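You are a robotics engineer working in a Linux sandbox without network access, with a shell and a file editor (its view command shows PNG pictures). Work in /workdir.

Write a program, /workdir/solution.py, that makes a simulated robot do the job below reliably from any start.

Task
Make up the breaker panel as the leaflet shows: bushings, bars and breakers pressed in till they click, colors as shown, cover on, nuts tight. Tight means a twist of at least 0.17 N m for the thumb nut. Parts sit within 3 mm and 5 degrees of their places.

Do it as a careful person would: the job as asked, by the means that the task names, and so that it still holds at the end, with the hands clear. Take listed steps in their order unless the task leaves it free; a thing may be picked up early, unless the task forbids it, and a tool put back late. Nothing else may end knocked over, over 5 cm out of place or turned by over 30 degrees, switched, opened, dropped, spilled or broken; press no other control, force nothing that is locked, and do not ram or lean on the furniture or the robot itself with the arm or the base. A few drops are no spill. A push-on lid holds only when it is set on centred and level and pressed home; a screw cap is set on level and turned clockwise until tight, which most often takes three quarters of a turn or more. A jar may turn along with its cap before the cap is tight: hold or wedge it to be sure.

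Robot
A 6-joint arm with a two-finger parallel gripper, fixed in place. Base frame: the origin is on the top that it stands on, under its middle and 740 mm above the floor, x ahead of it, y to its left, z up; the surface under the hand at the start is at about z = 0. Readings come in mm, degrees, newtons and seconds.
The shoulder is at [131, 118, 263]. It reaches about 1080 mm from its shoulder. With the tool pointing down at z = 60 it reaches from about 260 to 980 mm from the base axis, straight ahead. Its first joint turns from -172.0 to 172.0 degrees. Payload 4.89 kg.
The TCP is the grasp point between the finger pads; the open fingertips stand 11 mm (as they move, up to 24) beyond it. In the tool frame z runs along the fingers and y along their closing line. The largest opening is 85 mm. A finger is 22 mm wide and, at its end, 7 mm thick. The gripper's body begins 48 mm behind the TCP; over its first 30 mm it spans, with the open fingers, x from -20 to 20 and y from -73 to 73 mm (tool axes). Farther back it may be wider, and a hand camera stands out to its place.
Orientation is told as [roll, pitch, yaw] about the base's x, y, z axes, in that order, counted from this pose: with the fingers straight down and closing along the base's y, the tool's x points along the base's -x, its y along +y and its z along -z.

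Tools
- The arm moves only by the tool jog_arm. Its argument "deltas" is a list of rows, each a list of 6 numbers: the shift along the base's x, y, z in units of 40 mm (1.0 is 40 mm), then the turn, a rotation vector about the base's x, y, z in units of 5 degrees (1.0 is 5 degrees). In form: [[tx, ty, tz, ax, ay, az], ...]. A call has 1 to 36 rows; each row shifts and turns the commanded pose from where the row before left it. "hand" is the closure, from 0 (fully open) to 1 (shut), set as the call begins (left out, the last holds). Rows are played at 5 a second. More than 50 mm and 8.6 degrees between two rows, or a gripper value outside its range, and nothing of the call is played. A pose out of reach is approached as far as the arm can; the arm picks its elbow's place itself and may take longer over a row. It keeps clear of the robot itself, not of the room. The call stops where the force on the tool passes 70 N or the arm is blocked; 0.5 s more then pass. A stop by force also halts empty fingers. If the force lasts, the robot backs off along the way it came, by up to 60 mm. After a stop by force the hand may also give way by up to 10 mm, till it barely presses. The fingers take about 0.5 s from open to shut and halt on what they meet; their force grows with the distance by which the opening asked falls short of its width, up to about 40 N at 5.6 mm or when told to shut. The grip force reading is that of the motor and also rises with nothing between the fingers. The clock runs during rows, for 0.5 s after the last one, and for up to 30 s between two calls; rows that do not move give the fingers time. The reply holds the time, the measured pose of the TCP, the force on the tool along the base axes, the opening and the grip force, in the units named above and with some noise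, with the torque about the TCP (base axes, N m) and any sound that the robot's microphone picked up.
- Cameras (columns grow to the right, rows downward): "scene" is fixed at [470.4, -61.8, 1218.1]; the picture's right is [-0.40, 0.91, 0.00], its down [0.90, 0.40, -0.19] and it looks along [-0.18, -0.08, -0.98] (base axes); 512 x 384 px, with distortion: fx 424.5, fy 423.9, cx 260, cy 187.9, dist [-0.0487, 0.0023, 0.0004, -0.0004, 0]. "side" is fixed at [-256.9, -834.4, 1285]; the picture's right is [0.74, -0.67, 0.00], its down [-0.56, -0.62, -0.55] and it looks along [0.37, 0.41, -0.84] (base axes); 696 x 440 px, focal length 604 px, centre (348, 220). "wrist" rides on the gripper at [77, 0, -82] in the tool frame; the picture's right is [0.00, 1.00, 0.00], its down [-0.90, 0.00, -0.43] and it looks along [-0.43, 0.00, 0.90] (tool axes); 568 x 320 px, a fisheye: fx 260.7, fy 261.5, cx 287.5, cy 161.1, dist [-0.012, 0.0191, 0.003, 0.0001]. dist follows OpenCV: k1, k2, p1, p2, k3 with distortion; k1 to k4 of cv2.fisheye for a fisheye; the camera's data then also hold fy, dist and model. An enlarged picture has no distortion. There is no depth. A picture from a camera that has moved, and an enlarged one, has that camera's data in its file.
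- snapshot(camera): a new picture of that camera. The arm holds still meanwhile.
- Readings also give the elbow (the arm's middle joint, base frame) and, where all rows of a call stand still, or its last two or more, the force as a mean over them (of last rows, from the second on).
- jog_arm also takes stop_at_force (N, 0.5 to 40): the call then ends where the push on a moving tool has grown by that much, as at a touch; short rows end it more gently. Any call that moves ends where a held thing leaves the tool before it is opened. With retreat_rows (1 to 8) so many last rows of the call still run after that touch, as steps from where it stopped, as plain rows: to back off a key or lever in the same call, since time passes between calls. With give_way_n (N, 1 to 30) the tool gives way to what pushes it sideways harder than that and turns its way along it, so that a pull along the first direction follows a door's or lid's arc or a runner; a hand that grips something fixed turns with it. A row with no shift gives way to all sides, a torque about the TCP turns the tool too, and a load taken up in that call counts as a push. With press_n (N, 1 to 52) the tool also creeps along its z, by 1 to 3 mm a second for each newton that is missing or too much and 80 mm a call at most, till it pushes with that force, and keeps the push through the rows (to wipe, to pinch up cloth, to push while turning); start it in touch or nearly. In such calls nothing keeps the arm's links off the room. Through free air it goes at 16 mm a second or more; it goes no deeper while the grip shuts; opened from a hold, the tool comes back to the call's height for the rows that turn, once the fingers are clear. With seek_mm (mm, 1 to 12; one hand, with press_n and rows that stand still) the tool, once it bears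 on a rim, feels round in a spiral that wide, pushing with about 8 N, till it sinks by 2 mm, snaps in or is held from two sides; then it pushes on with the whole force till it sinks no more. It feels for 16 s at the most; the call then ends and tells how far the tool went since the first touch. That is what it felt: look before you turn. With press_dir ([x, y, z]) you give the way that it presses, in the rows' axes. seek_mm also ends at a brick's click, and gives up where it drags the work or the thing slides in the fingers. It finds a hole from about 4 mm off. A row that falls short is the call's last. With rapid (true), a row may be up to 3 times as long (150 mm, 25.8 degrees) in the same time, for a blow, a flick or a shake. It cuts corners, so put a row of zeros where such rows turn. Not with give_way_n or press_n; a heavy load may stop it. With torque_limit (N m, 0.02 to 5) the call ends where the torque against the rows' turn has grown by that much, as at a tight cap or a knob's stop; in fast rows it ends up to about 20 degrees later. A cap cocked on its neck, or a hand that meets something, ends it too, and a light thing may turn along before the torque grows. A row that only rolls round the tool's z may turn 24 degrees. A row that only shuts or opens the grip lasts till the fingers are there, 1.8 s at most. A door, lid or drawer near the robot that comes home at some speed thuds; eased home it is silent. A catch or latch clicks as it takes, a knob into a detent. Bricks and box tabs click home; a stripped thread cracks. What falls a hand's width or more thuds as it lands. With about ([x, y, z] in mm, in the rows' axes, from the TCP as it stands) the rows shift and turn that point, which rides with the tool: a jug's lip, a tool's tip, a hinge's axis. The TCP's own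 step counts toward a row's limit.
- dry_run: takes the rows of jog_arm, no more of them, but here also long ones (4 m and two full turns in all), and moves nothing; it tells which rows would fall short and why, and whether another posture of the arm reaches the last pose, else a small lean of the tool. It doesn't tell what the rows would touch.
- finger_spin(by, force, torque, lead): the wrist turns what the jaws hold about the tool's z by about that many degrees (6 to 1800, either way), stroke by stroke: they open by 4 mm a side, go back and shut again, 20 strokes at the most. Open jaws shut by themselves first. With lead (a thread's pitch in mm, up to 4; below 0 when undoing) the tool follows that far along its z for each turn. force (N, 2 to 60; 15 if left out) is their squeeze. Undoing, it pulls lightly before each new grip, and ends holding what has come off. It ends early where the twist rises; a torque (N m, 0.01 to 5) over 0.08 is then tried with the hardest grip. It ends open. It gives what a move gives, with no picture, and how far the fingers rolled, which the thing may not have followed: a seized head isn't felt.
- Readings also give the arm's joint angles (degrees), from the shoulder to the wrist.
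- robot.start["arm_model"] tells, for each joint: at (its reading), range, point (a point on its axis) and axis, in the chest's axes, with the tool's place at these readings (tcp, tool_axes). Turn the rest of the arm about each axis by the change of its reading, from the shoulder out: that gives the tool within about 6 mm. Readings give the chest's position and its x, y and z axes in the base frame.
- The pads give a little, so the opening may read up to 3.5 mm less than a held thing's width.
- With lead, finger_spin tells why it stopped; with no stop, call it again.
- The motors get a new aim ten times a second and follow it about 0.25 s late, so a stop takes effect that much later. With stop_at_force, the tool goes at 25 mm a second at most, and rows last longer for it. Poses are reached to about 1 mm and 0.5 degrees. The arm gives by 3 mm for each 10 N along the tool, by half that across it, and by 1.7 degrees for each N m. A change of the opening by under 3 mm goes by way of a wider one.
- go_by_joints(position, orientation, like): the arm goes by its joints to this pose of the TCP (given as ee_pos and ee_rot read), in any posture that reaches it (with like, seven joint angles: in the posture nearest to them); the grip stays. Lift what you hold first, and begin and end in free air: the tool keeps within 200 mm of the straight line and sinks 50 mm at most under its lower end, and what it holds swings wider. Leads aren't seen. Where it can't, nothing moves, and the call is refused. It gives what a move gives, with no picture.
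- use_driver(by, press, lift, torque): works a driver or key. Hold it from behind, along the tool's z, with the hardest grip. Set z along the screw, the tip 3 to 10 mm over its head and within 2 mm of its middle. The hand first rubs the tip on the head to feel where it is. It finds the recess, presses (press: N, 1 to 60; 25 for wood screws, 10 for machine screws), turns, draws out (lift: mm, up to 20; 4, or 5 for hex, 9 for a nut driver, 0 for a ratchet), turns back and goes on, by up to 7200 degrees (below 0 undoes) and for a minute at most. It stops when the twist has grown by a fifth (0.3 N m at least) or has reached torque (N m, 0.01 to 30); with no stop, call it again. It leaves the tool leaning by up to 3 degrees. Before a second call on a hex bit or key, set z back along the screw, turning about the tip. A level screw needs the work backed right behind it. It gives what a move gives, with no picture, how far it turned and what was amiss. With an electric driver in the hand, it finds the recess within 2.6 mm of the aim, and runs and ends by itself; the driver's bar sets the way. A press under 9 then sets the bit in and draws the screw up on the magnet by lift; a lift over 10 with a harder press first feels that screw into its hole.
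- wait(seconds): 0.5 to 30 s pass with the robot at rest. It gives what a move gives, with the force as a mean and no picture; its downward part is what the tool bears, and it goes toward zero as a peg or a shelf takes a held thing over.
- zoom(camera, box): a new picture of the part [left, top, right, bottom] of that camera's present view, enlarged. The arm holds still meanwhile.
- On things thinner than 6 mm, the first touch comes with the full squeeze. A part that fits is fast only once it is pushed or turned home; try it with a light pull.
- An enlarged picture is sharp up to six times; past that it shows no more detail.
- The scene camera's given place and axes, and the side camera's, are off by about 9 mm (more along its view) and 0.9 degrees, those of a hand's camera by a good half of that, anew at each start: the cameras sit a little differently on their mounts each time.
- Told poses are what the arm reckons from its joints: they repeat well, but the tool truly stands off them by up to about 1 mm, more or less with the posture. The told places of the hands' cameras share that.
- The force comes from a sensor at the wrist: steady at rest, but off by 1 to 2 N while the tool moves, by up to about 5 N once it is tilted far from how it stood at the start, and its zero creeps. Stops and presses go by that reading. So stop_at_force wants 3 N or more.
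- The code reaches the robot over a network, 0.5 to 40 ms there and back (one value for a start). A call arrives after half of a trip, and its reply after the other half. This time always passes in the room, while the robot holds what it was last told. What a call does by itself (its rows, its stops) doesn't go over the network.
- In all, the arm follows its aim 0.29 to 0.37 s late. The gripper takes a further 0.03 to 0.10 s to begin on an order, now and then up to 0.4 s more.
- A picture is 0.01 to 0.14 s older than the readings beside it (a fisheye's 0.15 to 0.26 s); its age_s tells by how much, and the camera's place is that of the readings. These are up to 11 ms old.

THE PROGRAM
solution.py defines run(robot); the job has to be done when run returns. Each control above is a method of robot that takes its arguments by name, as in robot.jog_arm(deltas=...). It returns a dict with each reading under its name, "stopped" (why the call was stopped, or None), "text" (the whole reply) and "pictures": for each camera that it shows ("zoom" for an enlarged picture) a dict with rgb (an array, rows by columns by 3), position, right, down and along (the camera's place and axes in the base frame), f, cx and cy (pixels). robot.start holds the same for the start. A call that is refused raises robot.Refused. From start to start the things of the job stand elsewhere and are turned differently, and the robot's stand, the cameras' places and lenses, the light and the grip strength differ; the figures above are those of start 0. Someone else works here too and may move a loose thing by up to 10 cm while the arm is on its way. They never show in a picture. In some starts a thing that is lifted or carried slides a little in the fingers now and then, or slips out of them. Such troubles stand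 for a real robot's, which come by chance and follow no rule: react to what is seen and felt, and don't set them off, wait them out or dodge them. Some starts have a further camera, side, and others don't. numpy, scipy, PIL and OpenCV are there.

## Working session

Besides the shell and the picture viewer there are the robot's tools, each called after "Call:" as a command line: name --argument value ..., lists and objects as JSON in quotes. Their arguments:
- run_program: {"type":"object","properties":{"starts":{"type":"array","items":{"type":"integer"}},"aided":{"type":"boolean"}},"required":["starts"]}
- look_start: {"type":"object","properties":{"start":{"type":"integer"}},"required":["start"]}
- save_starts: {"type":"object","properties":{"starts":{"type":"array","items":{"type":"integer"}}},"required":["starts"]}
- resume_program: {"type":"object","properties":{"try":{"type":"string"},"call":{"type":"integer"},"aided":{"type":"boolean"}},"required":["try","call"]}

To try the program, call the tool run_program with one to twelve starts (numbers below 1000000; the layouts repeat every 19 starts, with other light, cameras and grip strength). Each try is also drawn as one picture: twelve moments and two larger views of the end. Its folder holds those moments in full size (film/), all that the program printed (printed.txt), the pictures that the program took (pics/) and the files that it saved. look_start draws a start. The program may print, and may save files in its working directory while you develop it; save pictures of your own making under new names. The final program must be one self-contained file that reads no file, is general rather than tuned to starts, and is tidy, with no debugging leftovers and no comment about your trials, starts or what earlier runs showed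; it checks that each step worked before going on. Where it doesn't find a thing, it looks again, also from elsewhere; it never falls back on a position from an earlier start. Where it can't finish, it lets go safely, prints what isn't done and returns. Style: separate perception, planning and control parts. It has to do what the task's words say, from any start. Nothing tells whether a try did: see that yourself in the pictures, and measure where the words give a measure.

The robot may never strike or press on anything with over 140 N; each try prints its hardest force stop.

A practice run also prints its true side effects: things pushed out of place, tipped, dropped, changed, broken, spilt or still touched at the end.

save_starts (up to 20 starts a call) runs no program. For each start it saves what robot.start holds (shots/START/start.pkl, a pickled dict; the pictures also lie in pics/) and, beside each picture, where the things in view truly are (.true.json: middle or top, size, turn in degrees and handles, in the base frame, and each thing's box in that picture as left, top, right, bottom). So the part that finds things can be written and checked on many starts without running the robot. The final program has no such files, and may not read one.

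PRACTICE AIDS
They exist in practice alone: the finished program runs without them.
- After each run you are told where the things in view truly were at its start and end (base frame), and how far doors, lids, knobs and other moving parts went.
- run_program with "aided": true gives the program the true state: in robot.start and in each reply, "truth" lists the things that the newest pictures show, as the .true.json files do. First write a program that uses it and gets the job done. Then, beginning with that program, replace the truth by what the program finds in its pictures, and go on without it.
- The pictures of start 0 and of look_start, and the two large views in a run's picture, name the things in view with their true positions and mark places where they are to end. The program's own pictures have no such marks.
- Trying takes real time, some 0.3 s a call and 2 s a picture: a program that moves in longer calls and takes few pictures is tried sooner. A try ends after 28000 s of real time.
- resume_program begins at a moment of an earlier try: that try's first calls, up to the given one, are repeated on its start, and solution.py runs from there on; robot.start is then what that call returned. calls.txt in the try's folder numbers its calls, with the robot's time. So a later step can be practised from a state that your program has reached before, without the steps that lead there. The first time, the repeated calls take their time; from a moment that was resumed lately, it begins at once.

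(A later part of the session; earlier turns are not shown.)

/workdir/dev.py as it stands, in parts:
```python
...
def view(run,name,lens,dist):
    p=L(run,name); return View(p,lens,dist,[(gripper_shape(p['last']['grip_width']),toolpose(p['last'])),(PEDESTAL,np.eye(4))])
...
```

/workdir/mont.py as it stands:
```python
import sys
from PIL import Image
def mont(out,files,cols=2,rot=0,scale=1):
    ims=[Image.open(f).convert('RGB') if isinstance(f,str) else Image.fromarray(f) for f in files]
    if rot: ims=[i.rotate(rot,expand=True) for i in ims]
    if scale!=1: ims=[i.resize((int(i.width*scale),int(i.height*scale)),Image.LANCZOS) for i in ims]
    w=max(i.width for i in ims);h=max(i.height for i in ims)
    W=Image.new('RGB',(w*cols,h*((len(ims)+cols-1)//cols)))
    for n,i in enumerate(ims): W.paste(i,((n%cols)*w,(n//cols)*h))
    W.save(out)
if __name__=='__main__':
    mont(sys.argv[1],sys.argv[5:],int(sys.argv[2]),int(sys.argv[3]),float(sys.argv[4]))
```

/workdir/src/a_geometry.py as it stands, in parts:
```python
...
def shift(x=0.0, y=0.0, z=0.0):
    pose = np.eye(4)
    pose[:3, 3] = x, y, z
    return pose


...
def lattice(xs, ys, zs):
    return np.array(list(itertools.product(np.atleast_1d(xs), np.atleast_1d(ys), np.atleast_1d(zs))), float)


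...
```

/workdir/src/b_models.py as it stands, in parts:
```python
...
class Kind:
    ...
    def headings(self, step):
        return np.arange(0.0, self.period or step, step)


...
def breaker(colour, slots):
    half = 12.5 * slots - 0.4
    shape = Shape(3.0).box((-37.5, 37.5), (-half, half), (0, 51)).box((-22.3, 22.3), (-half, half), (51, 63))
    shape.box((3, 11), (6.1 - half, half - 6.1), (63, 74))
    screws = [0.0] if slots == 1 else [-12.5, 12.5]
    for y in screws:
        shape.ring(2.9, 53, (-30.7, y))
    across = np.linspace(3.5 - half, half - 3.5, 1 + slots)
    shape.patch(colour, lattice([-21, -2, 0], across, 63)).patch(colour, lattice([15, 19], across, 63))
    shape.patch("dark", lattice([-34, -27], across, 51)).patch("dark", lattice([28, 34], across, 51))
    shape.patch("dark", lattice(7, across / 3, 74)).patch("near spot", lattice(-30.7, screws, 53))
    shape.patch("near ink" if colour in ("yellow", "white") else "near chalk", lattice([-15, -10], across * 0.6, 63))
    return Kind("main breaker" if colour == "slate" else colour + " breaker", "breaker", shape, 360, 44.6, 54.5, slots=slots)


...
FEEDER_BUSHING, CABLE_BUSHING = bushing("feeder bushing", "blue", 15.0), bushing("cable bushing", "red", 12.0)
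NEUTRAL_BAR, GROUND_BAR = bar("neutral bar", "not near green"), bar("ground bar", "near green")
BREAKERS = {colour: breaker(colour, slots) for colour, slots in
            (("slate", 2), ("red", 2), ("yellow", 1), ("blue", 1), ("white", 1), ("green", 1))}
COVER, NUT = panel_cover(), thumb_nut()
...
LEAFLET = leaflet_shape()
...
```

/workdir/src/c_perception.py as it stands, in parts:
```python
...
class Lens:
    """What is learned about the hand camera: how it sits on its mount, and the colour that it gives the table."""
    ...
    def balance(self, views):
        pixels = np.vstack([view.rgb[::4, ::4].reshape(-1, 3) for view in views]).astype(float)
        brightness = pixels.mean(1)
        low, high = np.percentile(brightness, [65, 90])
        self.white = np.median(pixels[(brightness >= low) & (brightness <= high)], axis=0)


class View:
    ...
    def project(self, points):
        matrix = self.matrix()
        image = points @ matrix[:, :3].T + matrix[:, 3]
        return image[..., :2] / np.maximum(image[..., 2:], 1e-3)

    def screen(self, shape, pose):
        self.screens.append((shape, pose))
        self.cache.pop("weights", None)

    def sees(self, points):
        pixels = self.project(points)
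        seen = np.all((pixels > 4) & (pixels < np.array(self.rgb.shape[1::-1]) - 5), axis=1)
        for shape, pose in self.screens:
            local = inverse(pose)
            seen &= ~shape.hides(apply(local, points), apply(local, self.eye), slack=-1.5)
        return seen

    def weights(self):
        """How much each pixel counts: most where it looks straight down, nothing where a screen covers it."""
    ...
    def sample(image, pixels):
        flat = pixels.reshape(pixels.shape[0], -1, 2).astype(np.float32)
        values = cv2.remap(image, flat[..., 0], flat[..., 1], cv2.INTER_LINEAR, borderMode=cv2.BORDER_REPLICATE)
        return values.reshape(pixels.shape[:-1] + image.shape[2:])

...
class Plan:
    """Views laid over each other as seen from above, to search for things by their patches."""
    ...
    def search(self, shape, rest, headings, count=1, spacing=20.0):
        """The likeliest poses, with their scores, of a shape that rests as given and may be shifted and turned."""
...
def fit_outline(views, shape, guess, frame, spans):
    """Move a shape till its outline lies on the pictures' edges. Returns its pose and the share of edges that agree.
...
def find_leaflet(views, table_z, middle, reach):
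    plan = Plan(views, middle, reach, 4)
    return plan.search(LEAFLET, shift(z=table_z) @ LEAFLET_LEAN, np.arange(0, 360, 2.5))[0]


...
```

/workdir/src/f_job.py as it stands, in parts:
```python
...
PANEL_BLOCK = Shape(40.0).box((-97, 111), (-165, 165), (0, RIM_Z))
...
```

```bash
cd /workdir && cat src/d_planning.py src/e_control.py src/f_job.py
```

```text
# ======================================================================================
# Planning
# ======================================================================================

SHOULDER = np.array([60.0, 0.0, 263.0])
UPPER_ARM, FOREARM, SIDE_STEP, WRIST, HAND = 425.0, 392.0, 134.0, 100.0, 242.0
JOINT_LIMITS = np.array([(-160, 160), (-50, 108), (15, 157.5), (-64, 270), (-165, 165), (-171, 171)], float)
MAST_FOOT, MAST_RADIUS = np.array([-80.0, -173.0]), 48.0
WALK = np.linspace(0, 1, 6)[:, None]


def joints_for(pose, flipped):
    """The six joint angles for a pose of the tool, with the wrist flipped or not; None if out of range."""
    centre, sign = pose[:3, 3] - HAND * pose[:3, 2] - SHOULDER, -1 if flipped else 1
    radius = np.hypot(*centre[:2])
    if radius < SIDE_STEP + 20:
        return None
    pan = np.degrees(np.arctan2(centre[1], centre[0]) - np.arcsin(SIDE_STEP / radius))
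    back = turn("z", -pan)[:3, :3]
    x_axis, y_axis, z_axis = (back @ pose[:3, :3]).T
    link = np.arctan2(sign * z_axis[0], sign * z_axis[2]) - np.pi / 2
    along = np.array([np.sin(link), 0, np.cos(link)])
    out, _, up = back @ centre - WRIST * along
    cosine = (out ** 2 + up ** 2 - UPPER_ARM ** 2 - FOREARM ** 2) / (2 * UPPER_ARM * FOREARM)
    if abs(cosine) > 1:
        return None
    elbow = np.arccos(cosine)
    lift = np.arctan2(out, up) - np.arctan2(FOREARM * np.sin(elbow), UPPER_ARM + FOREARM * cosine)
    pitch = (np.degrees(lift + elbow - link) + 166) % 360 - 76
    joints = np.array([pan, np.degrees(lift), np.degrees(elbow), pitch, sign * np.degrees(np.arccos(z_axis[1])),
                       np.degrees(np.arctan2(along @ y_axis, -along @ x_axis))])
    return joints if np.all((joints >= JOINT_LIMITS[:, 0]) & (joints <= JOINT_LIMITS[:, 1])) else None


def posture(joints):
    """The tool's pose, and the arm's links from the base outward as rows of balls (x, y, z, radius)."""
    lift, elbow, pitch, swing, roll = np.radians(joints[1:])
    plane, side = turn("z", joints[0])[:3, :3], turn("z", joints[0])[:3, 1]

    def ray(angle):
        return plane @ [np.sin(angle), 0, np.cos(angle)]

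    link = lift + elbow + np.pi / 2 - pitch
    bend = SHOULDER + UPPER_ARM * ray(lift)
    wrist = bend + FOREARM * ray(lift + elbow)
    centre = wrist + SIDE_STEP * side + WRIST * ray(link)
    z_axis = np.cos(swing) * side + np.sin(swing) * ray(link + np.pi / 2)
    x_axis = -np.cos(roll) * ray(link) - np.sin(roll) * np.cross(z_axis, ray(link))
    pose = shift(*(centre + HAND * z_axis))
    pose[:3, :3] = np.c_[x_axis, np.cross(z_axis, x_axis), z_axis]
    middle = (bend + wrist) / 2 + 7 * side
    links = [(SHOULDER - 150 * UP, SHOULDER, 72), (SHOULDER, SHOULDER + 160 * side, 62),
             (SHOULDER + 138 * side, bend + 138 * side, 54), (bend + 27 * side, bend + 147 * side, 55),
             (bend + 7 * side, middle, 38), (middle, wrist + 7 * side, 38), (wrist - 13 * side, wrist + 127 * side, 40),
             (centre - 110 * ray(link), centre, 42), (centre - 25 * z_axis, centre + 80 * z_axis, 42)]
    return pose, np.array([np.c_[start + WALK * (end - start), np.full(len(WALK), radius)] for start, end, radius in links])


def solids(shape):
    """A shape's boxes, with each drum as three boxes turned against each other."""
    found = [(np.eye(4), *box) for box in shape.boxes]
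    for (radius, bottom, top), angle in itertools.product(shape.drums, (0, 60, 120)):
        found.append((turn("z", angle), np.array([-radius, -0.58 * radius, bottom]), np.array([radius, 0.58 * radius, top])))
    return found


class Space:
    """Tells how far the arm, with its hand open so wide and what it holds, stays from the things around it."""

    def __init__(self, things, opening, load=None):
        boxes = [(inverse(pose @ place), low, high) for shape, pose in things for place, low, high in solids(shape)]
        self.frames, self.lows, self.highs = (np.array(column) for column in zip(*boxes))
        self.hand = np.vstack([gripper_shape(opening).points, CAMERA_HOUSING.points])
        if load is not None:
            self.hand = np.vstack([self.hand, apply(load[1], load[0].points[::2])])

    def distances(self, points, chosen=slice(None)):
        frames = self.frames[chosen]
        local = points @ frames[:, :3, :3].transpose(0, 2, 1) + frames[:, None, :3, 3]
        outside = np.maximum(np.maximum(self.lows[chosen, None] - local, local - self.highs[chosen, None]), 0)
        return np.sqrt((outside ** 2).sum(2))

    def clearance(self, joints):
        if joints is None:
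            return -1.0
        pose, links = posture(joints)
        hand, outer, inner = apply(pose, self.hand), links[3:].reshape(-1, 4), links[:7].reshape(-1, 4)
        if (np.linalg.norm(outer[:, :2] - MAST_FOOT, axis=1) - outer[:, 3]).min() < MAST_RADIUS:
            return -1.0
        if (np.linalg.norm(hand[::9, None] - inner[:, :3], axis=2) - inner[:, 3]).min() < 15:
            return -1.0
        near = self.distances(hand[::25]).min(1) < 110
        arm_gap = (self.distances(outer[:, :3]) - outer[:, 3]).min() - 8
        return float(min(arm_gap, self.distances(hand, near).min(initial=60)))

    def gap(self, pose, flipped):
        return self.clearance(joints_for(pose, flipped))

    def route(self, start, goal, flipped):
        """Legs, each a list of poses, that lead up, across by the joints and down to the goal; None if there are none."""
        for margin, height in itertools.product((22, 8), (0, 140, 170, 200, 240, 280, 330, 400, 450)):
            ends = [raised(pose, max(0, height - pose[2, 3])) for pose in (start, goal)]
            first, last = (joints_for(pose, flipped) for pose in ends)
            if first is None or last is None:
                continue
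            count = int(max(apart(*ends)[0] / 22, np.abs(last - first).max() / 4)) + 2
            across = [first + share * (last - first) for share in np.linspace(0, 1, count)]
            upright = [raised(low, dz) for low, high in zip((start, goal), ends) for dz in np.arange(30, high[2, 3] - low[2, 3], 30)]
            if all(self.clearance(joints) >= margin for joints in across) and all(self.gap(pose, flipped) >= 3 for pose in upright):
                return [[ends[0]], [posture(joints)[0] for joints in across], [goal]]
        return None


def camera_station(target, distance, azimuth, slant):
    """The tool's pose at which the camera looks at a target, heading along the azimuth and slanted from straight down."""
    pose = turn("z", azimuth) @ turn("y", 25.4 - slant) @ TOOL_DOWN
    camera = pose @ CAMERA_IN_TOOL
    pose[:3, 3] = np.asarray(target) - distance * camera[:3, 2] - camera[:3, 3]
    return pose


def bearing(point):
    return float(np.degrees(np.arctan2(point[1] - SHOULDER[1], point[0] - SHOULDER[0])))


def grip(kind, yaw, lean=0.0, along=0.0):
    """The tool's pose in a part's frame. It closes along y at yaw 0 and leans about its closing line."""
    height = kind.grip_height + 9 * abs(np.sin(np.radians(lean)))
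    return (shift(kind.grip_offset, along, height) @ turn("z", yaw) @ turn("y", lean) @ TOOL_DOWN
            @ shift(z=-fingertip_reach(kind.grip_width)))


def tool_for(goal, held, kind, near):
    """The tool's pose that brings a held part to a goal; of the equal ones, the nearest to a given pose."""
    angles = np.arange(0, 360, kind.period or 1)
    return min((goal @ turn("z", angle) @ inverse(held) for angle in angles), key=lambda pose: -np.trace(pose[:3, :3].T @ near[:3, :3]))


# ======================================================================================
# Control
# ======================================================================================

class Trouble(Exception):
    """A step did not work out."""


STILL = [0.0] * 6
ROW_UNITS = np.array([40.0] * 3 + [5.0] * 3)


def rows_along(poses, pace):
    """Rows of at most `pace` mm along a chain of poses, with a gentle start and end."""
    lengths = [max(distance / pace, angle / 7.0, 1e-6) for distance, angle in map(apart, poses, poses[1:])]
    marks = np.r_[0, np.cumsum(lengths)]
    shares = np.ones(int(marks[-1]) + 2 if marks[-1] > 1 else 1)
    shares[[0, -1]] = 0.5
    stops = np.minimum(np.r_[0, np.cumsum(shares)] * marks[-1] / shares.sum(), marks[-1])
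    chain = np.array(poses)
    places = np.array([np.interp(stops, marks, column) for column in chain[:, :3, 3].T]).T
    turns = Slerp(marks, Rotation.from_matrix(chain[:, :3, :3]))(stops)
    return (np.c_[np.diff(places, axis=0), (turns[1:] * turns[:-1].inv()).as_rotvec(degrees=True)] / ROW_UNITS).tolist()


def closure(opening):
    return float(np.clip(1 - opening / 85.5, 0, 1))


class Arm:
    """The robot's controls, in terms of poses. It keeps the last reading and notes the sounds."""

    def __init__(self, robot):
        self.robot, self.reading, self.lens = robot, robot.start, Lens()
        self.fisheye = robot.start["pictures"]["wrist"]
        self.offsets, self.sounds = [], []

    @property
    def told_pose(self):
        return shift(*self.reading["ee_pos"]) @ turn("xyz", self.reading["ee_rot"]) @ TOOL_DOWN

    @property
    def offset(self):
        """By how much the camera's told places differ from the tool's; the pictures' frame is the one used."""
        return np.median(self.offsets, axis=0) if self.offsets else np.zeros(3)

    @property
    def pose(self):
        return shift(*self.offset) @ self.told_pose

    @property
    def opening(self):
        return self.reading["grip_width"]

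    @property
    def flipped(self):
        return self.reading["joint angles"][5] < 0

    def call(self, control, **arguments):
        try:
            self.reading = getattr(self.robot, control)(**arguments)
        except self.robot.Refused as refusal:
            raise Trouble(f"{control} was refused: {refusal}")
        self.sounds += [line for line in self.reading["text"].splitlines() if line.startswith("heard")]
        return self.reading["stopped"]

    def heard(self, *words):
        return any(word in sound for sound in self.sounds for word in words)

    def jog(self, rows, **options):
        """Play rows; returns why they were stopped, or None."""
        for start in range(0, len(rows), 36):
            stopped = self.call("jog_arm", deltas=rows[start:start + 36], **options)
            if stopped:
                return stopped
        return None

    def follow(self, legs, pace=45.0, **options):
        """Pass through free air along legs of poses, and check the arrival."""
        rows, here = [], self.pose
        for leg in legs:
            if max(apart(here, leg[-1])) > 0.2:
                rows += rows_along([here, *leg], pace) + [STILL]
                here = leg[-1]
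        stopped = self.jog(rows or [STILL], **options)
        distance, angle = apart(self.pose, here)
        if stopped or distance > 6 or angle > 3:
            raise Trouble(f"the arm fell short by {distance:.0f} mm ({stopped or 'out of reach'})")

    def move(self, goal, pace=45.0, **options):
        self.follow([[goal]], pace, **options)

    def rise(self, height, pace=30.0):
        self.move(raised(self.pose, height), pace)

    def settle(self, goal, tolerance=0.3):
        """Trim away what the joints' friction leaves of a move."""
        for _ in range(5):
            error = difference(self.pose, goal)
            if np.hypot(*error[:2]) < tolerance and np.abs(error[3:]).max() < 0.3:
                break
            self.jog([(0.65 * error / ROW_UNITS).tolist()])

    def touch(self, goal, force, pace=4.0):
        """Move slowly toward a goal; true if something was touched on the way."""
        return bool(self.jog(rows_along([self.pose, goal], pace), stop_at_force=force))

    def press(self, force, seconds=1.0, **options):
        return self.jog([STILL] * round(5 * seconds), press_n=force, press_dir=[0, 0, -1], **options)

    def set_opening(self, opening):
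        self.jog([STILL] * 2, hand=closure(opening))

    def flip(self, goal, joints):
        self.call("go_by_joints", position=(goal[:3, 3] - self.offset).tolist(), like=np.insert(joints, 2, 0).tolist(),
                  orientation=Rotation.from_matrix((goal @ TOOL_DOWN)[:3, :3]).as_euler("xyz", degrees=True).tolist())

    def picture(self, target, radius):
        """An enlarged view of the things within a radius of a point, taken with the arm at rest."""
        for _ in range(3):
            self.call("wait", seconds=0.5)
            local = apply(inverse(self.pose @ CAMERA_IN_TOOL), target)
            distance, size = np.linalg.norm(local), np.array(self.fisheye["rgb"].shape[1::-1])
            half = min(np.arctan(radius / distance) * self.fisheye["f"], size[1] / 2)
            middle = unit(local[:2]) * np.arccos(local[2] / distance) * self.fisheye["f"] + [self.fisheye["cx"], self.fisheye["cy"]]
            middle = np.clip(middle, half, size - half)
            reply = self.robot.zoom(camera="wrist", box=[int(edge) for edge in np.r_[middle - half, middle + half]])
            view = View(reply["pictures"]["zoom"], self.lens, distance)
            drift = difference(self.told_pose @ CAMERA_IN_TOOL, view.told)
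            self.offsets.append(drift[:3])
            if np.linalg.norm(drift[:3] - self.offset) < 0.7 and np.linalg.norm(drift[3:]) < 0.25:
                break
        view.screen(gripper_shape(self.opening), self.pose)
        return view


# ======================================================================================
# The job
# ======================================================================================

@dataclass(eq=False)
class Part:
    kind: Kind
    pose: np.ndarray
    score: float = 1.0


@dataclass(eq=False)
class Step:
    """A part's place in the panel's frame, and how the tool stands when it brings the part there."""
    kind: Kind
    label: str
    place: np.ndarray
    yaw: float
    lean: float = 0.0
    done: bool = False


def list_steps(breakers):
    steps = [Step(FEEDER_BUSHING, "in hole 1", shift(*HOLES[0], FLOOR_Z - 8), -143, 22)]
    steps += [Step(CABLE_BUSHING, f"in hole {n + 1}", shift(*HOLES[n], FLOOR_Z - 8), 0) for n in (1, 2, 3)]
    steps += [Step(CABLE_BUSHING, "in hole 5", shift(*HOLES[4], FLOOR_Z - 8), -44, -25)]
    steps += [Step(kind, "in its seat", shift(*seat, FLOOR_Z), 90) for kind, seat in zip((NEUTRAL_BAR, GROUND_BAR), BAR_SEATS)]
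    slot = 0
    for kind in breakers:
        steps.append(Step(kind, f"in slot {slot + 1}", shift(0, SLOT_Y[slot:slot + kind.slots].mean(), DECK_Z), -90))
        slot += kind.slots
    steps.append(Step(COVER, "on the studs", shift(z=RIM_Z + 0.5), -90))
    return steps + [Step(NUT, f"on the {side} stud", shift(0, y, RIM_Z + 2.5), yaw)
                    for side, y, yaw in (("left", STUD_Y, 90), ("right", -STUD_Y, -90))]


TABLE = Shape().box((-1500, 1500), (-1500, 1500), (-50, 0))
PANEL_BLOCK = Shape(40.0).box((-97, 111), (-165, 165), (0, RIM_Z))
SURVEY_STATIONS = [(340, -75), (590, -80), (590, -56), (340, -33), (590, -32), (590, -8), (590, 16), (360, 35)]
CALIBRATION_STATIONS = [(-70, 250, -90, 25), (70, 250, -90, 25), (70, 260, 0, 0), (-70, 260, 0, 15),
                        (-40, 270, 70, 25), (-20, 370, -45, 0)]


class Job:
    def __init__(self, robot):
        self.arm = Arm(robot)
        self.panel = self.leaflet = self.load = None
        self.steps, self.loose, self.fitted = [], [], []

    # ---- what stands where ----

    @property
    def table(self):
        return shift(z=0 if self.panel is None else self.panel[2, 3])

    def fixtures(self):
        known = [(PEDESTAL, np.eye(4)), (PANEL, self.panel), (LEAFLET, self.leaflet)]
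        return [(shape, pose) for shape, pose in known if pose is not None]

    def space(self, opening=None, without=None, load=None):
        things = [(TABLE, self.table)] + self.fixtures()
        things += [(part.kind.shape, part.pose) for part in self.loose + self.fitted if part is not without]
        if self.panel is not None:
            things.append((PANEL_BLOCK, self.panel))
        return Space(things, self.arm.opening if opening is None else opening, load or self.load)

    # ---- getting about ----

    def hub(self, flipped):
        """A pose over the panel at which the wrist has room to flip."""
        place = apply(self.panel, [45, 0, 250])
        return shift(*place) @ turn("z", bearing(place) - 25 + 180 * flipped) @ TOOL_DOWN

    def travel(self, goal, flipped=False, opening=None):
        arm = self.arm
        if flipped != arm.flipped:
            self.travel(self.hub(arm.flipped), arm.flipped)
            arm.flip(self.hub(flipped), joints_for(self.hub(flipped), flipped))
        legs = self.space(max(arm.opening, opening or 0)).route(arm.pose, goal, flipped)
        if legs is None:
            raise Trouble("no clear way for the arm")
        arm.follow(legs, 32.0 if self.load else 45.0, **({} if opening is None else {"hand": closure(opening)}))

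    def look(self, target, radius, distance, azimuth, slant):
        """A view of a point from the wished station, or from the nearest one that the arm can take."""
        space = self.space(85)
        changes = itertools.product((0, 40, 90, 160, 240), (0, 20, -20, 45, -45, 90, -90, 135, -135), (0, 12, -12, -25))
        for farther, around, steeper in sorted(changes, key=lambda c: c[0] + abs(c[1]) + 3 * abs(c[2])):
            station = camera_station(target, distance + farther, azimuth + around, slant + steeper)
            eye = (station @ CAMERA_IN_TOOL)[:3, 3]
            if any(shape.hides(apply(inverse(pose), [target]) + 3 * UP, apply(inverse(pose), eye))[0] for shape, pose in self.fixtures()):
                continue
            for flipped in {self.arm.flipped, False}:
                if space.gap(station, flipped) >= 25:
                    self.travel(station, flipped, 85)
                    return self.screened(self.arm.picture(target, radius))
        raise Trouble("no station to look from")

    def screened(self, view):
        view.screen(PEDESTAL, np.eye(4))
        return view

    # ---- finding things ----

    def survey_views(self):
        views = []
        for radius, azimuth in SURVEY_STATIONS:
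            target = apply(shift(*SHOULDER[:2]) @ turn("z", azimuth), [radius, 0, 0])
            views.append(self.look(target, 260, 520, azimuth, 3))
        return views

    def prepare(self):
        """Find the panel, calibrate the camera on it, read the leaflet and take stock of the parts."""
        arm = self.arm
        arm.move(raised(arm.pose, max(0, 400 - arm.pose[2, 3])))
        views = self.survey_views()
        arm.lens.balance(views)
        _, self.panel = find_panel(views)
        _, self.leaflet = find_leaflet(views, 0, self.panel[:3, 3], 600)
        close = [self.look(apply(self.panel, [-10, y, DECK_Z]), 130, distance, heading(self.panel) + azimuth, slant)
                 for y, distance, azimuth, slant in CALIBRATION_STATIONS]
        self.panel = calibrate(close, arm.lens, self.panel)
        _, self.leaflet = find_leaflet(views, self.panel[2, 3], self.leaflet[:3, 3], 60)
        view = self.look(apply(self.leaflet, LEAFLET_VIEW_MIDDLE), 85, 280, heading(self.leaflet), 35)
        self.leaflet, order = read_leaflet(view, self.leaflet)
        self.steps = list_steps(order)
        return views
```

```bash
cd /workdir && cat build.py harness.py e1.py dev.py
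```

```text
"""build.py            -> final solution.py
   build.py exp.py [state.pkl] -> dev solution.py"""
import sys,glob,pickle,base64
s=''.join(open(f).read() for f in sorted(glob.glob('/workdir/src/[a-g]_*.py')))
if len(sys.argv)>1:
    s+=open('/workdir/harness.py').read()
    if len(sys.argv)>2: s+='STATE = pickle.loads(%r)\n'%open(glob.glob(sys.argv[2])[0],'rb').read(); print('resume at',pickle.load(open(glob.glob(sys.argv[2])[0],'rb'))['call'])
    else: s+='STATE = None\n'
    s+=open(sys.argv[1]).read()
compile(s,'solution.py','exec'); open('/workdir/solution.py','w').write(s)


# ---------------------------------------------------------------- dev harness
import pickle, time, os, sys, traceback
np.set_printoptions(suppress=True, linewidth=200, precision=2)
LOG = open('log.txt', 'w')
def log(*a): print(*a, file=LOG, flush=True)
def fmt(p): return f'{p[:3,3].round(2)} {Rotation.from_matrix(p[:3,:3]).as_euler("xyz",degrees=True).round(1)}'
class Spy:
    def __init__(s, r): s.r = r; s.start = r.start; s.Refused = r.Refused; s.n = 0; s.last = r.start; s.t0 = time.time()
    def __getattr__(s, name):
        def f(**k):
            s.n += 1
            who = '<'.join(fr.name for fr in traceback.extract_stack()[::-1][1:7] if fr.name not in ('call', 'jog', 'follow', 'run', '<module>', '<listcomp>'))
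            try: r = getattr(s.r, name)(**k)
            except Exception as e: log(s.n, name, 'REFUSED', e); raise
            if name in ('zoom', 'snapshot'):
                d = dict(r); d['last'] = {a: b for a, b in s.last.items() if a != 'pictures'}; d['who'] = who
                pickle.dump(d, open(f'z{s.n:04d}.pkl', 'wb')); log(s.n, name, who, k.get('box'))
            elif name != 'dry_run':
                s.last = r
                o = {a: (len(b) if a == 'deltas' else round(b, 2) if isinstance(b, float) else b) for a, b in k.items() if a not in ('press_dir', 'like', 'position', 'orientation')}
                x = [l for l in r['text'].split('\n') if not l.startswith(('joint', 'elbow', 'chest', 'ee_', 'time', 'force:', 'ft_', 'grip', 'mean force'))]
                log(s.n, name[:3], who[:44], str(o).replace("'", ''), f"t{r['time']:.0f}", r['ee_pos'], r['ee_rot'], 'F', r.get('mean force', r['force']), 'M', r['ft_torque'], 'w', r['grip_width'], ' | '.join(x))
            return r
        return f
ALLK = {k.name: k for k in [COVER, NUT, FEEDER_BUSHING, CABLE_BUSHING, NEUTRAL_BAR, GROUND_BAR, *BREAKERS.values()]}
def save(job, name):
    d = dict(mount=job.arm.lens.mount, white=job.arm.lens.white, offsets=job.arm.offsets, panel=job.panel, leaflet=job.leaflet,
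             order=[s.kind.name for s in job.steps if s.kind.slots], done=[s.done for s in job.steps], call=job.arm.robot.n,
             loose=[(p.kind.name, p.pose, p.score) for p in job.loose], fitted=[(p.kind.name, p.pose, p.score) for p in job.fitted])
    pickle.dump(d, open(f'state_{name}.pkl', 'wb')); log('SAVED', name, 'at call', d['call'], 'real', round(time.time() - job.arm.robot.t0))
def restore(job, d):
    job.arm.lens.mount, job.arm.lens.white, job.arm.offsets, job.panel, job.leaflet = (d[k] for k in ('mount', 'white', 'offsets', 'panel', 'leaflet'))
    job.steps = list_steps([ALLK[n] for n in d['order']])
    for s, x in zip(job.steps, d['done']): s.done = x
    job.loose = [Part(ALLK[n], p, s) for n, p, s in d['loose']]; job.fitted = [Part(ALLK[n], p, s) for n, p, s in d['fitted']]
    job.arm.robot.n = d['call']
def run(robot):
    job = Job(Spy(robot)); job.prepare(); save(job, 'ready')
    print(fmt(job.panel), difference(np.eye(4), job.arm.lens.mount), fmt(job.leaflet), job.arm.offset, np.std(job.arm.offsets, 0))
import glob,pickle,time,sys
for f in sorted(glob.glob('/workdir/src/[a-g]_*.py')): exec(compile(open(f).read(),f,'exec'))
from mont import mont
from off import L
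np.set_printoptions(suppress=True,linewidth=170,precision=2)
def toolpose(r): return shift(*r['ee_pos'])@turn('xyz',r['ee_rot'])@TOOL_DOWN
def view(run,name,lens,dist):
    p=L(run,name); return View(p,lens,dist,[(gripper_shape(p['last']['grip_width']),toolpose(p['last'])),(PEDESTAL,np.eye(4))])
def draw(v,items,im=None):
    im=(np.clip(v.rgb/v.lens.white*170,0,255)*(.6+.4*(v.weights()>0)[...,None])).astype('u1').copy() if im is None else im
    for sh,pose in items:
        for u in v.project(visible_outline(v,sh,pose)[0]): cv2.circle(im,(int(u[0]*16),int(u[1]*16)),14,(0,255,0),-1,cv2.LINE_AA,4)
    return im
def fmt(p): return f'{p[:3,3].round(2)} {heading(p):.2f}'
```

View /workdir/start0/pics/000_scene.png

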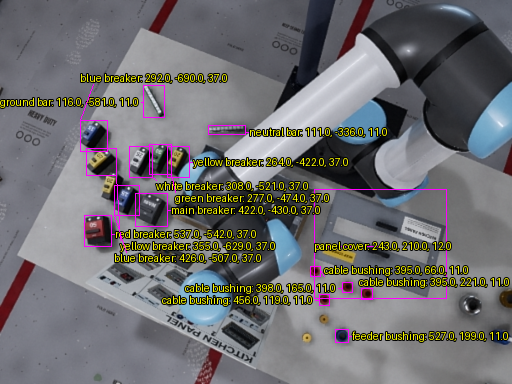

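```bash
cd /workdir && cat t.py t2.py t3.py off.py mont.py; ls runs runs/011_start7 runs/009_start7; cat runs/011_start7/log.txt | cut -c1-220
```

```text
from finemodel import *
for hi,fl in ((0,0),(0,1),(4,0),(4,1)):
    hx,hy=HOLES[hi]; k=FEEDER_BUSHING if hi==0 else CABLE_BUSHING
    sp=Space([(thick,P)],k.grip_width+7); sp.hand=fine(k.grip_width+7)
    for lean in (15,20,25,30,35,40):
        R=[]
        for sg in (1,-1):
            for yaw in range(-180,180,3):
                T=P@shift(hx,hy,12)@grip(k,yaw,sg*lean); q=joints_for(T,fl)
                if q is not None and joints_for(raised(T,110),fl) is not None: R.append((round(float(min(sp.distances(apply(raised(T,dz),sp.hand)).min() for dz in (0,6,15))),1),yaw,sg*lean,q[[2,3,5]].round().tolist()))
        R.sort(reverse=True)
        if R[0][0]>0: print(hi,fl,R[:3])
from dev import *
for s in (2,7,11,13):
    run=f'009_start{s}'; m,w,guess,l=pickle.load(open(f'runs/{run}/calib.pkl','rb')); lens=Lens(m,w)
    cv=[view(run,f'cal{i}',lens,d) for i,d in enumerate((330,300,400,270,340,330)) if i!=2]
    S=[(v,*p) for v in cv for p in digit_pixels(v,guess)]; guess=shift(*guess[:3,3])
    def misses(x):
        lens.mount=nudge(x[:6]); D=apply(guess@shift(*x[6:9]),DIGITS)
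        return np.concatenate([(v.project(D[i])-p)/v.pixels_per_mm for v,i,p in S])
    r=least_squares(misses,np.r_[difference(np.eye(4),m),np.zeros(3)],loss='cauchy',f_scale=.25); P=guess@shift(*r.x[6:9]); print(r.x,fmt(P))
    pickle.dump((nudge(r.x[:6]),w,P,l),open(f'runs/{run}/calib.pkl','wb'))
from dev import *
for s in (2,7,11,13):
    run=f'009_start{s}'
    for n in [f'cal{i}' for i in range(6)]+['sv1','hv_main_breaker']:
        v=view(run,n,Lens(),300); p=L(run,n)
        print(s,n,difference(toolpose(p['last'])@CAMERA_IN_TOOL,v.told),p['age_s'])
import pickle, numpy as np, cv2, glob
from mont import mont
def L(run,name):
    f=glob.glob(f'/workdir/runs/{run}*/{name}.pkl')[0]
    d=pickle.load(open(f,'rb')); p=list(d['pictures'].values())[0]; p['last']=d.get('last'); return p
from scipy.spatial.transform import Rotation as Rot
from scipy.optimize import least_squares
class V:
    def __init__(s,p,cal=np.zeros(6)):
        s.p=p; s.rgb=p['rgb']; s.f,s.cx,s.cy=p['f'],p['cx'],p['cy']
        R=np.array([p['right'],p['down'],p['along']]); u,_,vt=np.linalg.svd(R); s.R0=u@vt; s.t0=np.array(p['position'],float); s.set(cal)
    def set(s,cal):
        s.R=Rot.from_rotvec(np.radians(cal[3:6])).as_matrix()@s.R0; s.t=s.t0+s.R0.T@cal[:3]; return s
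    def proj(s,P):
        q=(np.asarray(P,float)-s.t)@s.R.T
        return q[...,:2]/q[...,2:]*s.f+[s.cx-.5,s.cy-.5]
    def ray(s,uv):
        uv=np.asarray(uv,float); d=np.concatenate([(uv-[s.cx-.5,s.cy-.5])/s.f,np.ones(uv.shape[:-1]+(1,))],-1)@s.R
        return d/np.linalg.norm(d,axis=-1,keepdims=True)
    def onz(s,uv,z):
        d=s.ray(uv); return s.t+d*((z-s.t[2])/d[...,2:])
    def ortho(s,c,half,z,res=4,yaw=0):
        """picture as seen from the robot: up=+x, left=+y"""
        n0,n1=int(2*half[0]*res),int(2*half[1]*res)
        a=half[0]-(np.arange(n0)+.5)/res; b=half[1]-(np.arange(n1)+.5)/res
        A,B=np.meshgrid(a,b,indexing='ij'); cs,sn=np.cos(np.radians(yaw)),np.sin(np.radians(yaw))
        P=np.stack([c[0]+cs*A-sn*B,c[1]+sn*A+cs*B,np.full(A.shape,z*1.)],-1)
        uv=s.proj(P).astype('f4'); return cv2.remap(s.rgb,uv[...,0],uv[...,1],cv2.INTER_CUBIC)
def tri(views,uvs):
    A=np.zeros((3,3));b=np.zeros(3)
    for v,u in zip(views,uvs):
        d=v.ray(u);M=np.eye(3)-np.outer(d,d);A+=M;b+=M@v.t
    P=np.linalg.solve(A,b); return P,[float(np.linalg.norm(v.proj(P)-u).round(1)) for v,u in zip(views,uvs)]
def grid(o,c,half,res,step=10):
    o=o.copy()
    for x in np.arange(np.ceil((c[0]-half[0])/step)*step,c[0]+half[0],step):
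        i=int(round((c[0]+half[0]-x)*res-.5)); o[i:i+1]=o[i:i+1]*.6+np.array([0,100,0]); cv2.putText(o,f'{x:.0f}',(0,i),0,.4,(255,255,0),1)
    for y in np.arange(np.ceil((c[1]-half[1])/step)*step,c[1]+half[1],step):
        j=int(round((c[1]+half[1]-y)*res-.5)); o[:,j:j+1]=o[:,j:j+1]*.6+np.array([0,100,0]); cv2.putText(o,f'{y:.0f}',(j,10),0,.4,(255,255,0),1)
    return o
def sweep(vs,c,half,zs,res=3):
    out=[]
    for z in zs:
        G=[]
        for v in vs:
            g=cv2.cvtColor(v.ortho(c,half,z,res),cv2.COLOR_RGB2GRAY).astype('f4'); g=np.log(g+10); g=cv2.GaussianBlur(g,(0,0),1)-cv2.GaussianBlur(g,(0,0),3); G.append(g.ravel()/np.linalg.norm(g))
        G=np.array(G); out.append((np.linalg.norm(G.sum(0))**2-len(G))/(len(G)*(len(G)-1)))
    out=np.array(out); return float(zs[out.argmax()]),round(float(out.max()),2)
import sys
from PIL import Image
def mont(out,files,cols=2,rot=0,scale=1):
    ims=[Image.open(f).convert('RGB') if isinstance(f,str) else Image.fromarray(f) for f in files]
    if rot: ims=[i.rotate(rot,expand=True) for i in ims]
    if scale!=1: ims=[i.resize((int(i.width*scale),int(i.height*scale)),Image.LANCZOS) for i in ims]
    w=max(i.width for i in ims);h=max(i.height for i in ims)
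    W=Image.new('RGB',(w*cols,h*((len(ims)+cols-1)//cols)))
    for n,i in enumerate(ims): W.paste(i,((n%cols)*w,(n//cols)*h))
    W.save(out)
if __name__=='__main__':
    mont(sys.argv[1],sys.argv[5:],int(sys.argv[2]),int(sys.argv[3]),float(sys.argv[4]))
runs:
002_start1
003_start0
004_start0
005_start0
006_start0
007_start0
008_start0
009_start11
009_start13
009_start2
009_start7
010_start4
011_start13
011_start7

runs/009_start7:
cal0.pkl
cal1.pkl
cal2.pkl
cal3.pkl
cal4.pkl
cal5.pkl
calib.pkl
calls.txt
film
film.png
hv_blue_breaker.pkl
hv_cable_bushing.pkl
hv_feeder_bushing.pkl
hv_green_breaker.pkl
hv_ground_bar.pkl
hv_main_breaker.pkl
hv_neutral_bar.pkl
hv_panel_cover.pkl
hv_red_breaker.pkl
hv_white_breaker.pkl
hv_yellow_breaker.pkl
leaf0.pkl
leaf1.pkl
pics
printed.txt
solution.py
sv0.pkl
sv1.pkl
sv2.pkl
sv3.pkl
sv4.pkl
sv5.pkl
truth.pkl

runs/011_start7:
calls.txt
film
film.png
log.txt
pics
printed.txt
solution.py
z0004.pkl
z0007.pkl
z0010.pkl
z0013.pkl
z0016.pkl
z0019.pkl
z0022.pkl
z0025.pkl
1 jog move<prepare {deltas: 2} t1 [553.1, -137.1, 400.0] [0.0, -0.1, 0.0] F [0.2, 0.2, -0.2] M [-0.02, 0.01, 0.0] w 85.2 
2 jog travel<look<survey_views {deltas: 14, hand: 0.01} t5 [151.4, -340.7, 414.8] [0.1, 22.5, -75.2] F [0.0, 0.6, -0.8] M [-0.09, 0.0, -0.03] w 85.2 
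3 wai picture<look<survey_views<prepare {seconds: 0.5} t6 [151.6, -340.6, 414.8] [0.0, 22.5, -75.1] F [-0.07, -0.16, -0.53] M [0.01, -0.02, -0.03] w 85.2 
4 zoom picture<look<survey_views<prepare [166, 40, 408, 282]
5 jog travel<look<survey_views {deltas: 8, hand: 0.01} t8 [164.1, -594.1, 414.3] [-0.1, 22.3, -80.0] F [-0.1, 0.2, 0.2] M [-0.07, -0.03, -0.02] w 85.2 
6 wai picture<look<survey_views<prepare {seconds: 0.5} t9 [164.0, -594.1, 414.5] [-0.1, 22.2, -80.0] F [-0.22, 0.24, 0.1] M [-0.08, -0.05, -0.03] w 85.2 
7 zoom picture<look<survey_views<prepare [166, 39, 408, 281]
8 jog travel<look<survey_views {deltas: 8, hand: 0.01} t12 [395.5, -500.2, 414.3] [0.0, 22.8, -55.9] F [-0.5, 0.8, -0.3] M [-0.13, -0.07, 0.0] w 85.2 
9 wai picture<look<survey_views<prepare {seconds: 0.5} t12 [395.5, -500.3, 414.3] [0.1, 22.8, -55.9] F [-0.47, 0.62, -0.66] M [-0.09, -0.01, 0.01] w 85.2 
10 zoom picture<look<survey_views<prepare [166, 41, 408, 283]
11 jog travel<look<survey_views {deltas: 10, hand: 0.01} t15 [355.7, -192.4, 415.1] [-0.2, 22.1, -33.1] F [-0.2, 0.5, -0.2] M [-0.08, -0.03, 0.01] w 85.2 
12 wai picture<look<survey_views<prepare {seconds: 0.5} t16 [355.7, -192.4, 415.0] [-0.2, 22.2, -33.2] F [0.08, 0.62, -0.15] M [-0.08, -0.01, 0.02] w 85.2 
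13 zoom picture<look<survey_views<prepare [167, 39, 408, 280]
14 jog travel<look<survey_views {deltas: 8, hand: 0.01} t19 [569.9, -319.3, 414.3] [0.0, 22.5, -32.0] F [-0.4, 0.3, 0.1] M [-0.08, -0.03, 0.0] w 85.2 
15 wai picture<look<survey_views<prepare {seconds: 0.5} t20 [569.9, -319.3, 414.4] [0.0, 22.4, -32.0] F [-0.54, 0.12, 0.09] M [-0.03, -0.06, -0.01] w 85.2 
16 zoom picture<look<survey_views<prepare [166, 40, 408, 282]
17 jog travel<look<survey_views {deltas: 8, hand: 0.01} t22 [656.7, -83.4, 414.4] [0.4, 22.4, -7.6] F [0.9, 0.3, -0.5] M [-0.04, 0.16, 0.04] w 85.2 
18 wai picture<look<survey_views<prepare {seconds: 0.5} t23 [656.6, -83.7, 414.4] [0.4, 22.4, -7.6] F [0.61, 0.41, -0.72] M [-0.08, 0.15, 0.07] w 85.2 
19 zoom picture<look<survey_views<prepare [165, 40, 406, 281]
20 jog travel<look<survey_views {deltas: 8, hand: 0.01} t26 [638.7, 166.1, 414.6] [-0.1, 22.4, 16.0] F [0.1, -0.8, -0.5] M [0.11, 0.07, 0.0] w 85.2 
21 wai picture<look<survey_views<prepare {seconds: 0.5} t27 [638.8, 165.9, 414.6] [0.0, 22.4, 15.9] F [0.21, -0.24, -0.46] M [0.02, 0.12, 0.01] w 85.2 
22 zoom picture<look<survey_views<prepare [166, 40, 408, 281]
23 jog travel<look<survey_views {deltas: 9, hand: 0.01} t29 [364.0, 214.3, 414.4] [-0.2, 22.3, 34.9] F [1.1, 1.2, -0.2] M [-0.15, 0.19, 0.05] w 85.2 
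24 wai picture<look<survey_views<prepare {seconds: 0.5} t30 [364.2, 214.3, 414.4] [-0.1, 22.3, 34.9] F [1.23, 0.8, -0.42] M [-0.09, 0.26, 0.03] w 85.2 
25 zoom picture<look<survey_views<prepare [166, 39, 408, 281]
```

```bash
cd /workdir && cat > t.py <<'E'
from dev import *
for s in (7,13):
    run=f'011_start{s}'; m,w,P,l=pickle.load(open(f'runs/009_start{s}/calib.pkl','rb')); lens=Lens(m,w)
    vs=[view(run,f'z{n:04d}',lens,520) for n in range(4,26,3)]
    print(vs[0].rgb.shape, vs[0].pixels_per_mm)
    mont(f'v/s{s}.png',[v.rgb for v in vs],4,0,0.6)
tr=pickle.load(open('runs/009_start7/truth.pkl','rb')); print(type(tr)); print(str(tr)[:1500])
E
python t.py
```

```text
(568, 568, 3) 1.0011538461538463
(568, 568, 3) 1.0011538461538463
<class 'list'>
[{'name': 'panel cover', 'centre': [289.0, 208.0, 12.0], 'size': [334.0, 214.0, 23.0], 'yaw': -93.0, 'tilt': 0, 'foot_top_z': [0.0, 23.0]}, {'name': 'feeder bushing', 'centre': [499.0, 255.0, 11.0], 'size': [34.0, 34.0, 22.0], 'yaw': -101.0, 'tilt': 0, 'foot_top_z': [0.0, 22.0]}, {'name': 'cable bushing', 'centre': [439.0, 225.0, 11.0], 'size': [28.0, 28.0, 22.0], 'yaw': -116.0, 'tilt': 0, 'foot_top_z': [0.0, 22.0]}, {'name': 'cable bushing', 'centre': [497.0, 86.0, 11.0], 'size': [28.0, 28.0, 22.0], 'yaw': -74.0, 'tilt': 0, 'foot_top_z': [0.0, 22.0]}, {'name': 'cable bushing', 'centre': [468.0, 137.0, 11.0], 'size': [28.0, 28.0, 22.0], 'yaw': -79.0, 'tilt': 0, 'foot_top_z': [0.0, 22.0]}, {'name': 'cable bushing', 'centre': [441.0, 71.0, 11.0], 'size': [28.0, 28.0, 22.0], 'yaw': -113.0, 'tilt': 0, 'foot_top_z': [0.0, 22.0]}, {'name': 'neutral bar', 'centre': [117.0, -351.0, 11.0], 'size': [110.0, 16.0, 22.0], 'yaw': -58.0, 'tilt': 0, 'foot_top_z': [0.0, 22.0]}, {'name': 'ground bar', 'centre': [106.0, -592.0, 11.0], 'size':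 [110.0, 16.0, 22.0], 'yaw': -78.0, 'tilt': 0, 'foot_top_z': [0.0, 22.0]}, {'name': 'main breaker', 'centre': [412.0, -433.0, 37.0], 'size': [50.0, 76.0, 74.0], 'yaw': -70.0, 'tilt': 0, 'foot_top_z': [0.0, 74.0]}, {'name': 'red breaker', 'centre': [387.0, -660.0, 37.0], 'size': [50.0, 76.0, 74.0], 'yaw': -95.0, 'tilt': 0, 'foot_top_z': [0.0, 74.0]}, {'name': 'yellow breaker', 'centre': [269.0, -412.0, 37.0], 'size': [25.0, 76.0, 74.0], 'yaw': -104.0, 'tilt'
```

View /workdir/v/s7.png

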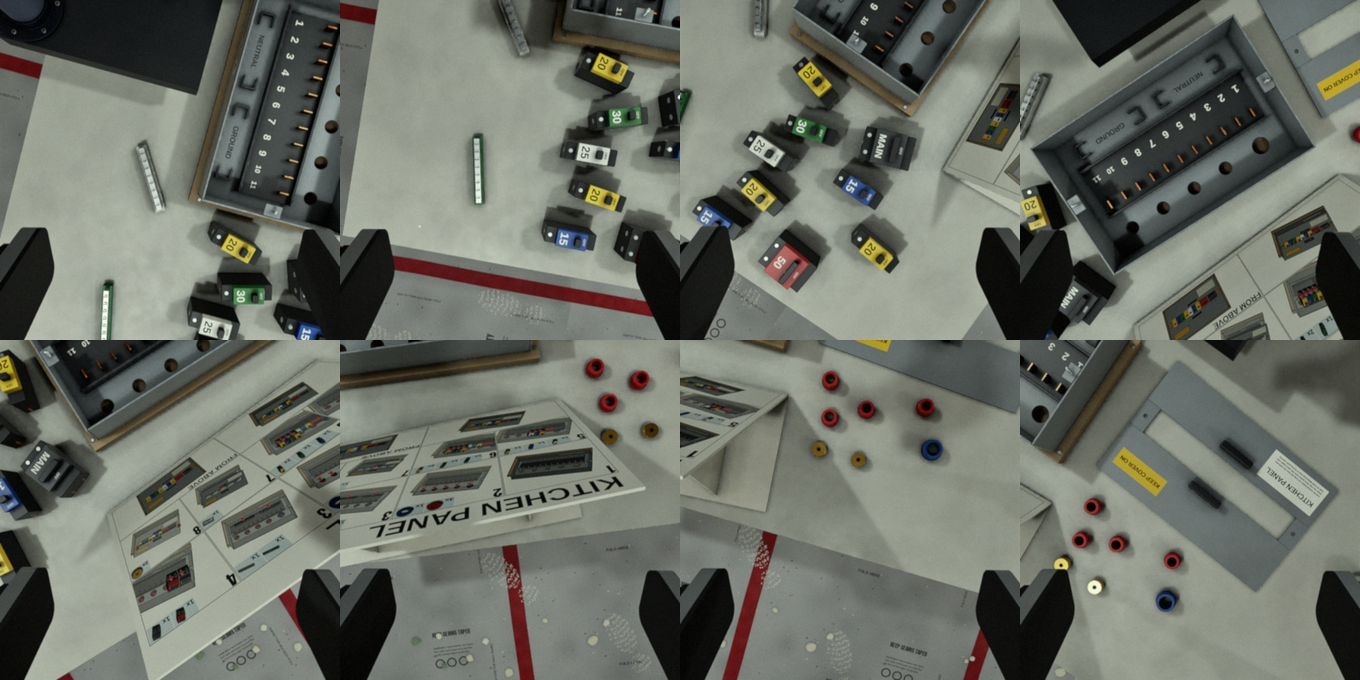

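```bash
cd /workdir && python - <<'E'
import re
s=open('src/b_models.py').read()
s=s.replace('''lattice([-15, -10], across * 0.6, 63))''','''lattice([-15, -10], [-5, 0, 5], 63))''')
open('src/b_models.py','w').write(s)
E
cat > t.py <<'E'
from dev import *
KINDS=[COVER,*BREAKERS.values(),NEUTRAL_BAR,GROUND_BAR,FEEDER_BUSHING,CABLE_BUSHING,NUT]
N={'yellow breaker':3,'blue breaker':2,'cable bushing':4,'thumb nut':2}
for s in (7,13):
    run=f'011_start{s}'; m,w,P,l=pickle.load(open(f'runs/009_start{s}/calib.pkl','rb')); lens=Lens(m,w)
    vs=[view(run,f'z{n:04d}',lens,520) for n in range(4,26,3)]
    lens.balance(vs)
    _,l=find_leaflet(vs,P[2,3],P[:3,3],600)
    for v in vs: v.screen(PANEL_BLOCK,P); v.screen(LEAFLET,l)
    tr=pickle.load(open(f'runs/009_start{s}/truth.pkl','rb'))
    plan=Plan(vs,(330,-200),600,2.5)
    for k in KINDS:
        t=time.time()
        c=plan.search(k.shape,shift(z=P[2,3]),k.headings(3 if k.family in('cover','bar') else 8),N.get(k.name,1)+2,20 if k.period==0 else 35)
        t=time.time()-t; out=[]
        for sc,p in c:
            vv=sorted(vs,key=lambda v:-float(v.sample(v.weights(),v.project(p[None,:3,3]))[0,0] if 0 else v.sample(v.weights(),v.project(p[None,None,:3,3]))[0,0])*v.sees(p[None,:3,3]+[0,0,20])[0])[:1]
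            q,ag=fit_outline(vv,k.shape,p,p,(3,3,0,0,0,6 if k.period else 0))
            e=min([(np.hypot(*(q[:2,3]-x['centre'][:2])),x['name']) for x in tr])
            out.append(f'{sc:.2f}/{ag:.2f} ({q[0,3]:.0f},{q[1,3]:.0f}) '+(f'{e[1][:7]} {e[0]:.1f}' if e[0]<30 else '-'))
        print(k.name,f'{t:.1f}s',' | '.join(out))
E
python t.py
```

```text
cover 1.2s 1.00/0.65 (284,210) panel c 5.7 | 0.27/0.37 (285,242) - | 0.27/0.12 (418,-658) -
main breaker 1.1s 0.49/0.81 (413,-433) main br 1.2 | 0.07/0.25 (305,-470) green b 5.4 | 0.07/0.29 (264,-517) white b 20.0
red breaker 0.4s 0.03/0.95 (388,-660) red bre 0.9 | 0.00/0.15 (-111,-212) - | 0.00/0.00 (42,298) -
yellow breaker 0.5s 0.92/0.75 (485,-570) - | 0.78/0.83 (270,-412) yellow  1.4 | 0.39/0.90 (295,-594) yellow  0.9 | 0.00/0.24 (258,-375) - | 0.00/0.00 (878,312) -
blue breaker 0.3s 0.65/0.85 (411,-507) blue br 0.8 | 0.38/0.84 (263,-664) blue br 1.0 | 0.00/0.00 (878,312) - | 0.00/0.31 (219,-341) -
white breaker 0.3s 0.79/0.84 (269,-535) white b 0.7 | 0.07/0.41 (411,-434) main br 2.0 | 0.02/0.37 (484,-572) -
green breaker 0.3s 0.80/0.80 (304,-475) green b 1.0 | 0.00/0.00 (878,312) - | 0.00/0.31 (219,-341) -
neutral bar 0.7s 0.56/0.72 (118,-351) neutral 1.2 | 0.44/0.18 (865,-222) - | 0.44/0.21 (819,-346) -
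ground bar 0.4s 0.26/0.78 (104,-581) ground  10.8 | 0.19/0.73 (111,-614) ground  22.4 | 0.09/0.26 (100,-545) -
feeder bushing 0.2s 0.96/0.77 (501,255) feeder  1.7 | 0.74/0.35 (260,-673) blue br 9.6 | 0.67/0.35 (286,-675) blue br 25.9
cable bushing 0.2s 0.82/0.64 (441,226) cable b 1.6 | 0.66/0.62 (470,138) cable b 2.3 | 0.62/0.61 (498,87) cable b 1.5 | 0.57/0.56 (442,72) cable b 1.5 | 0.55/0.29 (376,-684) red bre 26.5 | 0.50/0.29 (402,-668) red bre 16.9
thumb nut 0.4s 0.98/0.88 (550,84) - | 0.74/0.87 (549,148) - | 0.52/0.27 (355,134) - | 0.46/0.34 (296,-602) yellow  7.4
cover 1.0s 0.96/0.76 (261,197) panel c 5.0 | 0.22/0.48 (254,230) - | 0.20/0.16 (274,-603) yellow  19.5
main breaker 0.7s 0.60/0.88 (404,-433) main br 1.0 | 0.19/0.30 (334,-426) - | 0.17/0.35 (392,-484) blue br 24.0
red breaker 0.3s 0.16/0.81 (413,-609) red bre 1.3 | 0.02/0.30 (415,-572) - | 0.00/0.25 (376,-577) -
yellow breaker 0.4s 0.72/0.90 (300,-413) yellow  0.5 | 0.44/0.79 (397,-553) - | 0.27/0.88 (285,-587) yellow  0.3 | 0.00/0.22 (277,-374) - | 0.00/0.32 (316,-363) -
blue breaker 0.4s 0.40/0.85 (400,-507) blue br 0.6 | 0.34/0.85 (300,-645) blue br 1.1 | 0.00/0.42 (313,-339) - | 0.00/0.37 (275,-342) -
white breaker 0.4s 0.63/0.87 (268,-535) white b 0.8 | 0.05/0.33 (244,-563) - | 0.05/0.22 (254,-608) -
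green breaker 0.4s 0.84/0.89 (304,-467) green b 0.5 | 0.00/0.42 (313,-339) - | 0.00/0.37 (275,-342) -
neutral bar 0.9s 0.58/0.57 (61,-376) neutral 1.7 | 0.39/0.20 (215,296) - | 0.39/0.36 (69,-341) -
ground bar 0.6s 0.60/0.98 (189,-570) ground  0.2 | 0.26/0.68 (192,-535) - | 0.25/0.65 (186,-605) -
feeder bushing 0.2s 0.90/0.89 (489,278) feeder  1.9 | 0.42/0.35 (325,-658) blue br 27.5 | 0.42/0.32 (300,-650) blue br 4.9
cable bushing 0.2s 0.74/0.92 (530,210) cable b 1.7 | 0.64/0.87 (501,153) cable b 1.5 | 0.56/0.25 (428,-605) red bre 14.5 | 0.54/0.39 (405,-626) red bre 20.3 | 0.54/0.86 (469,96) cable b 2.3 | 0.52/0.33 (429,-636) -
thumb nut 0.4s 1.00/0.82 (631,63) - | 0.97/0.82 (529,27) - | 0.47/0.38 (362,78) - | 0.45/0.53 (385,-560) -
```

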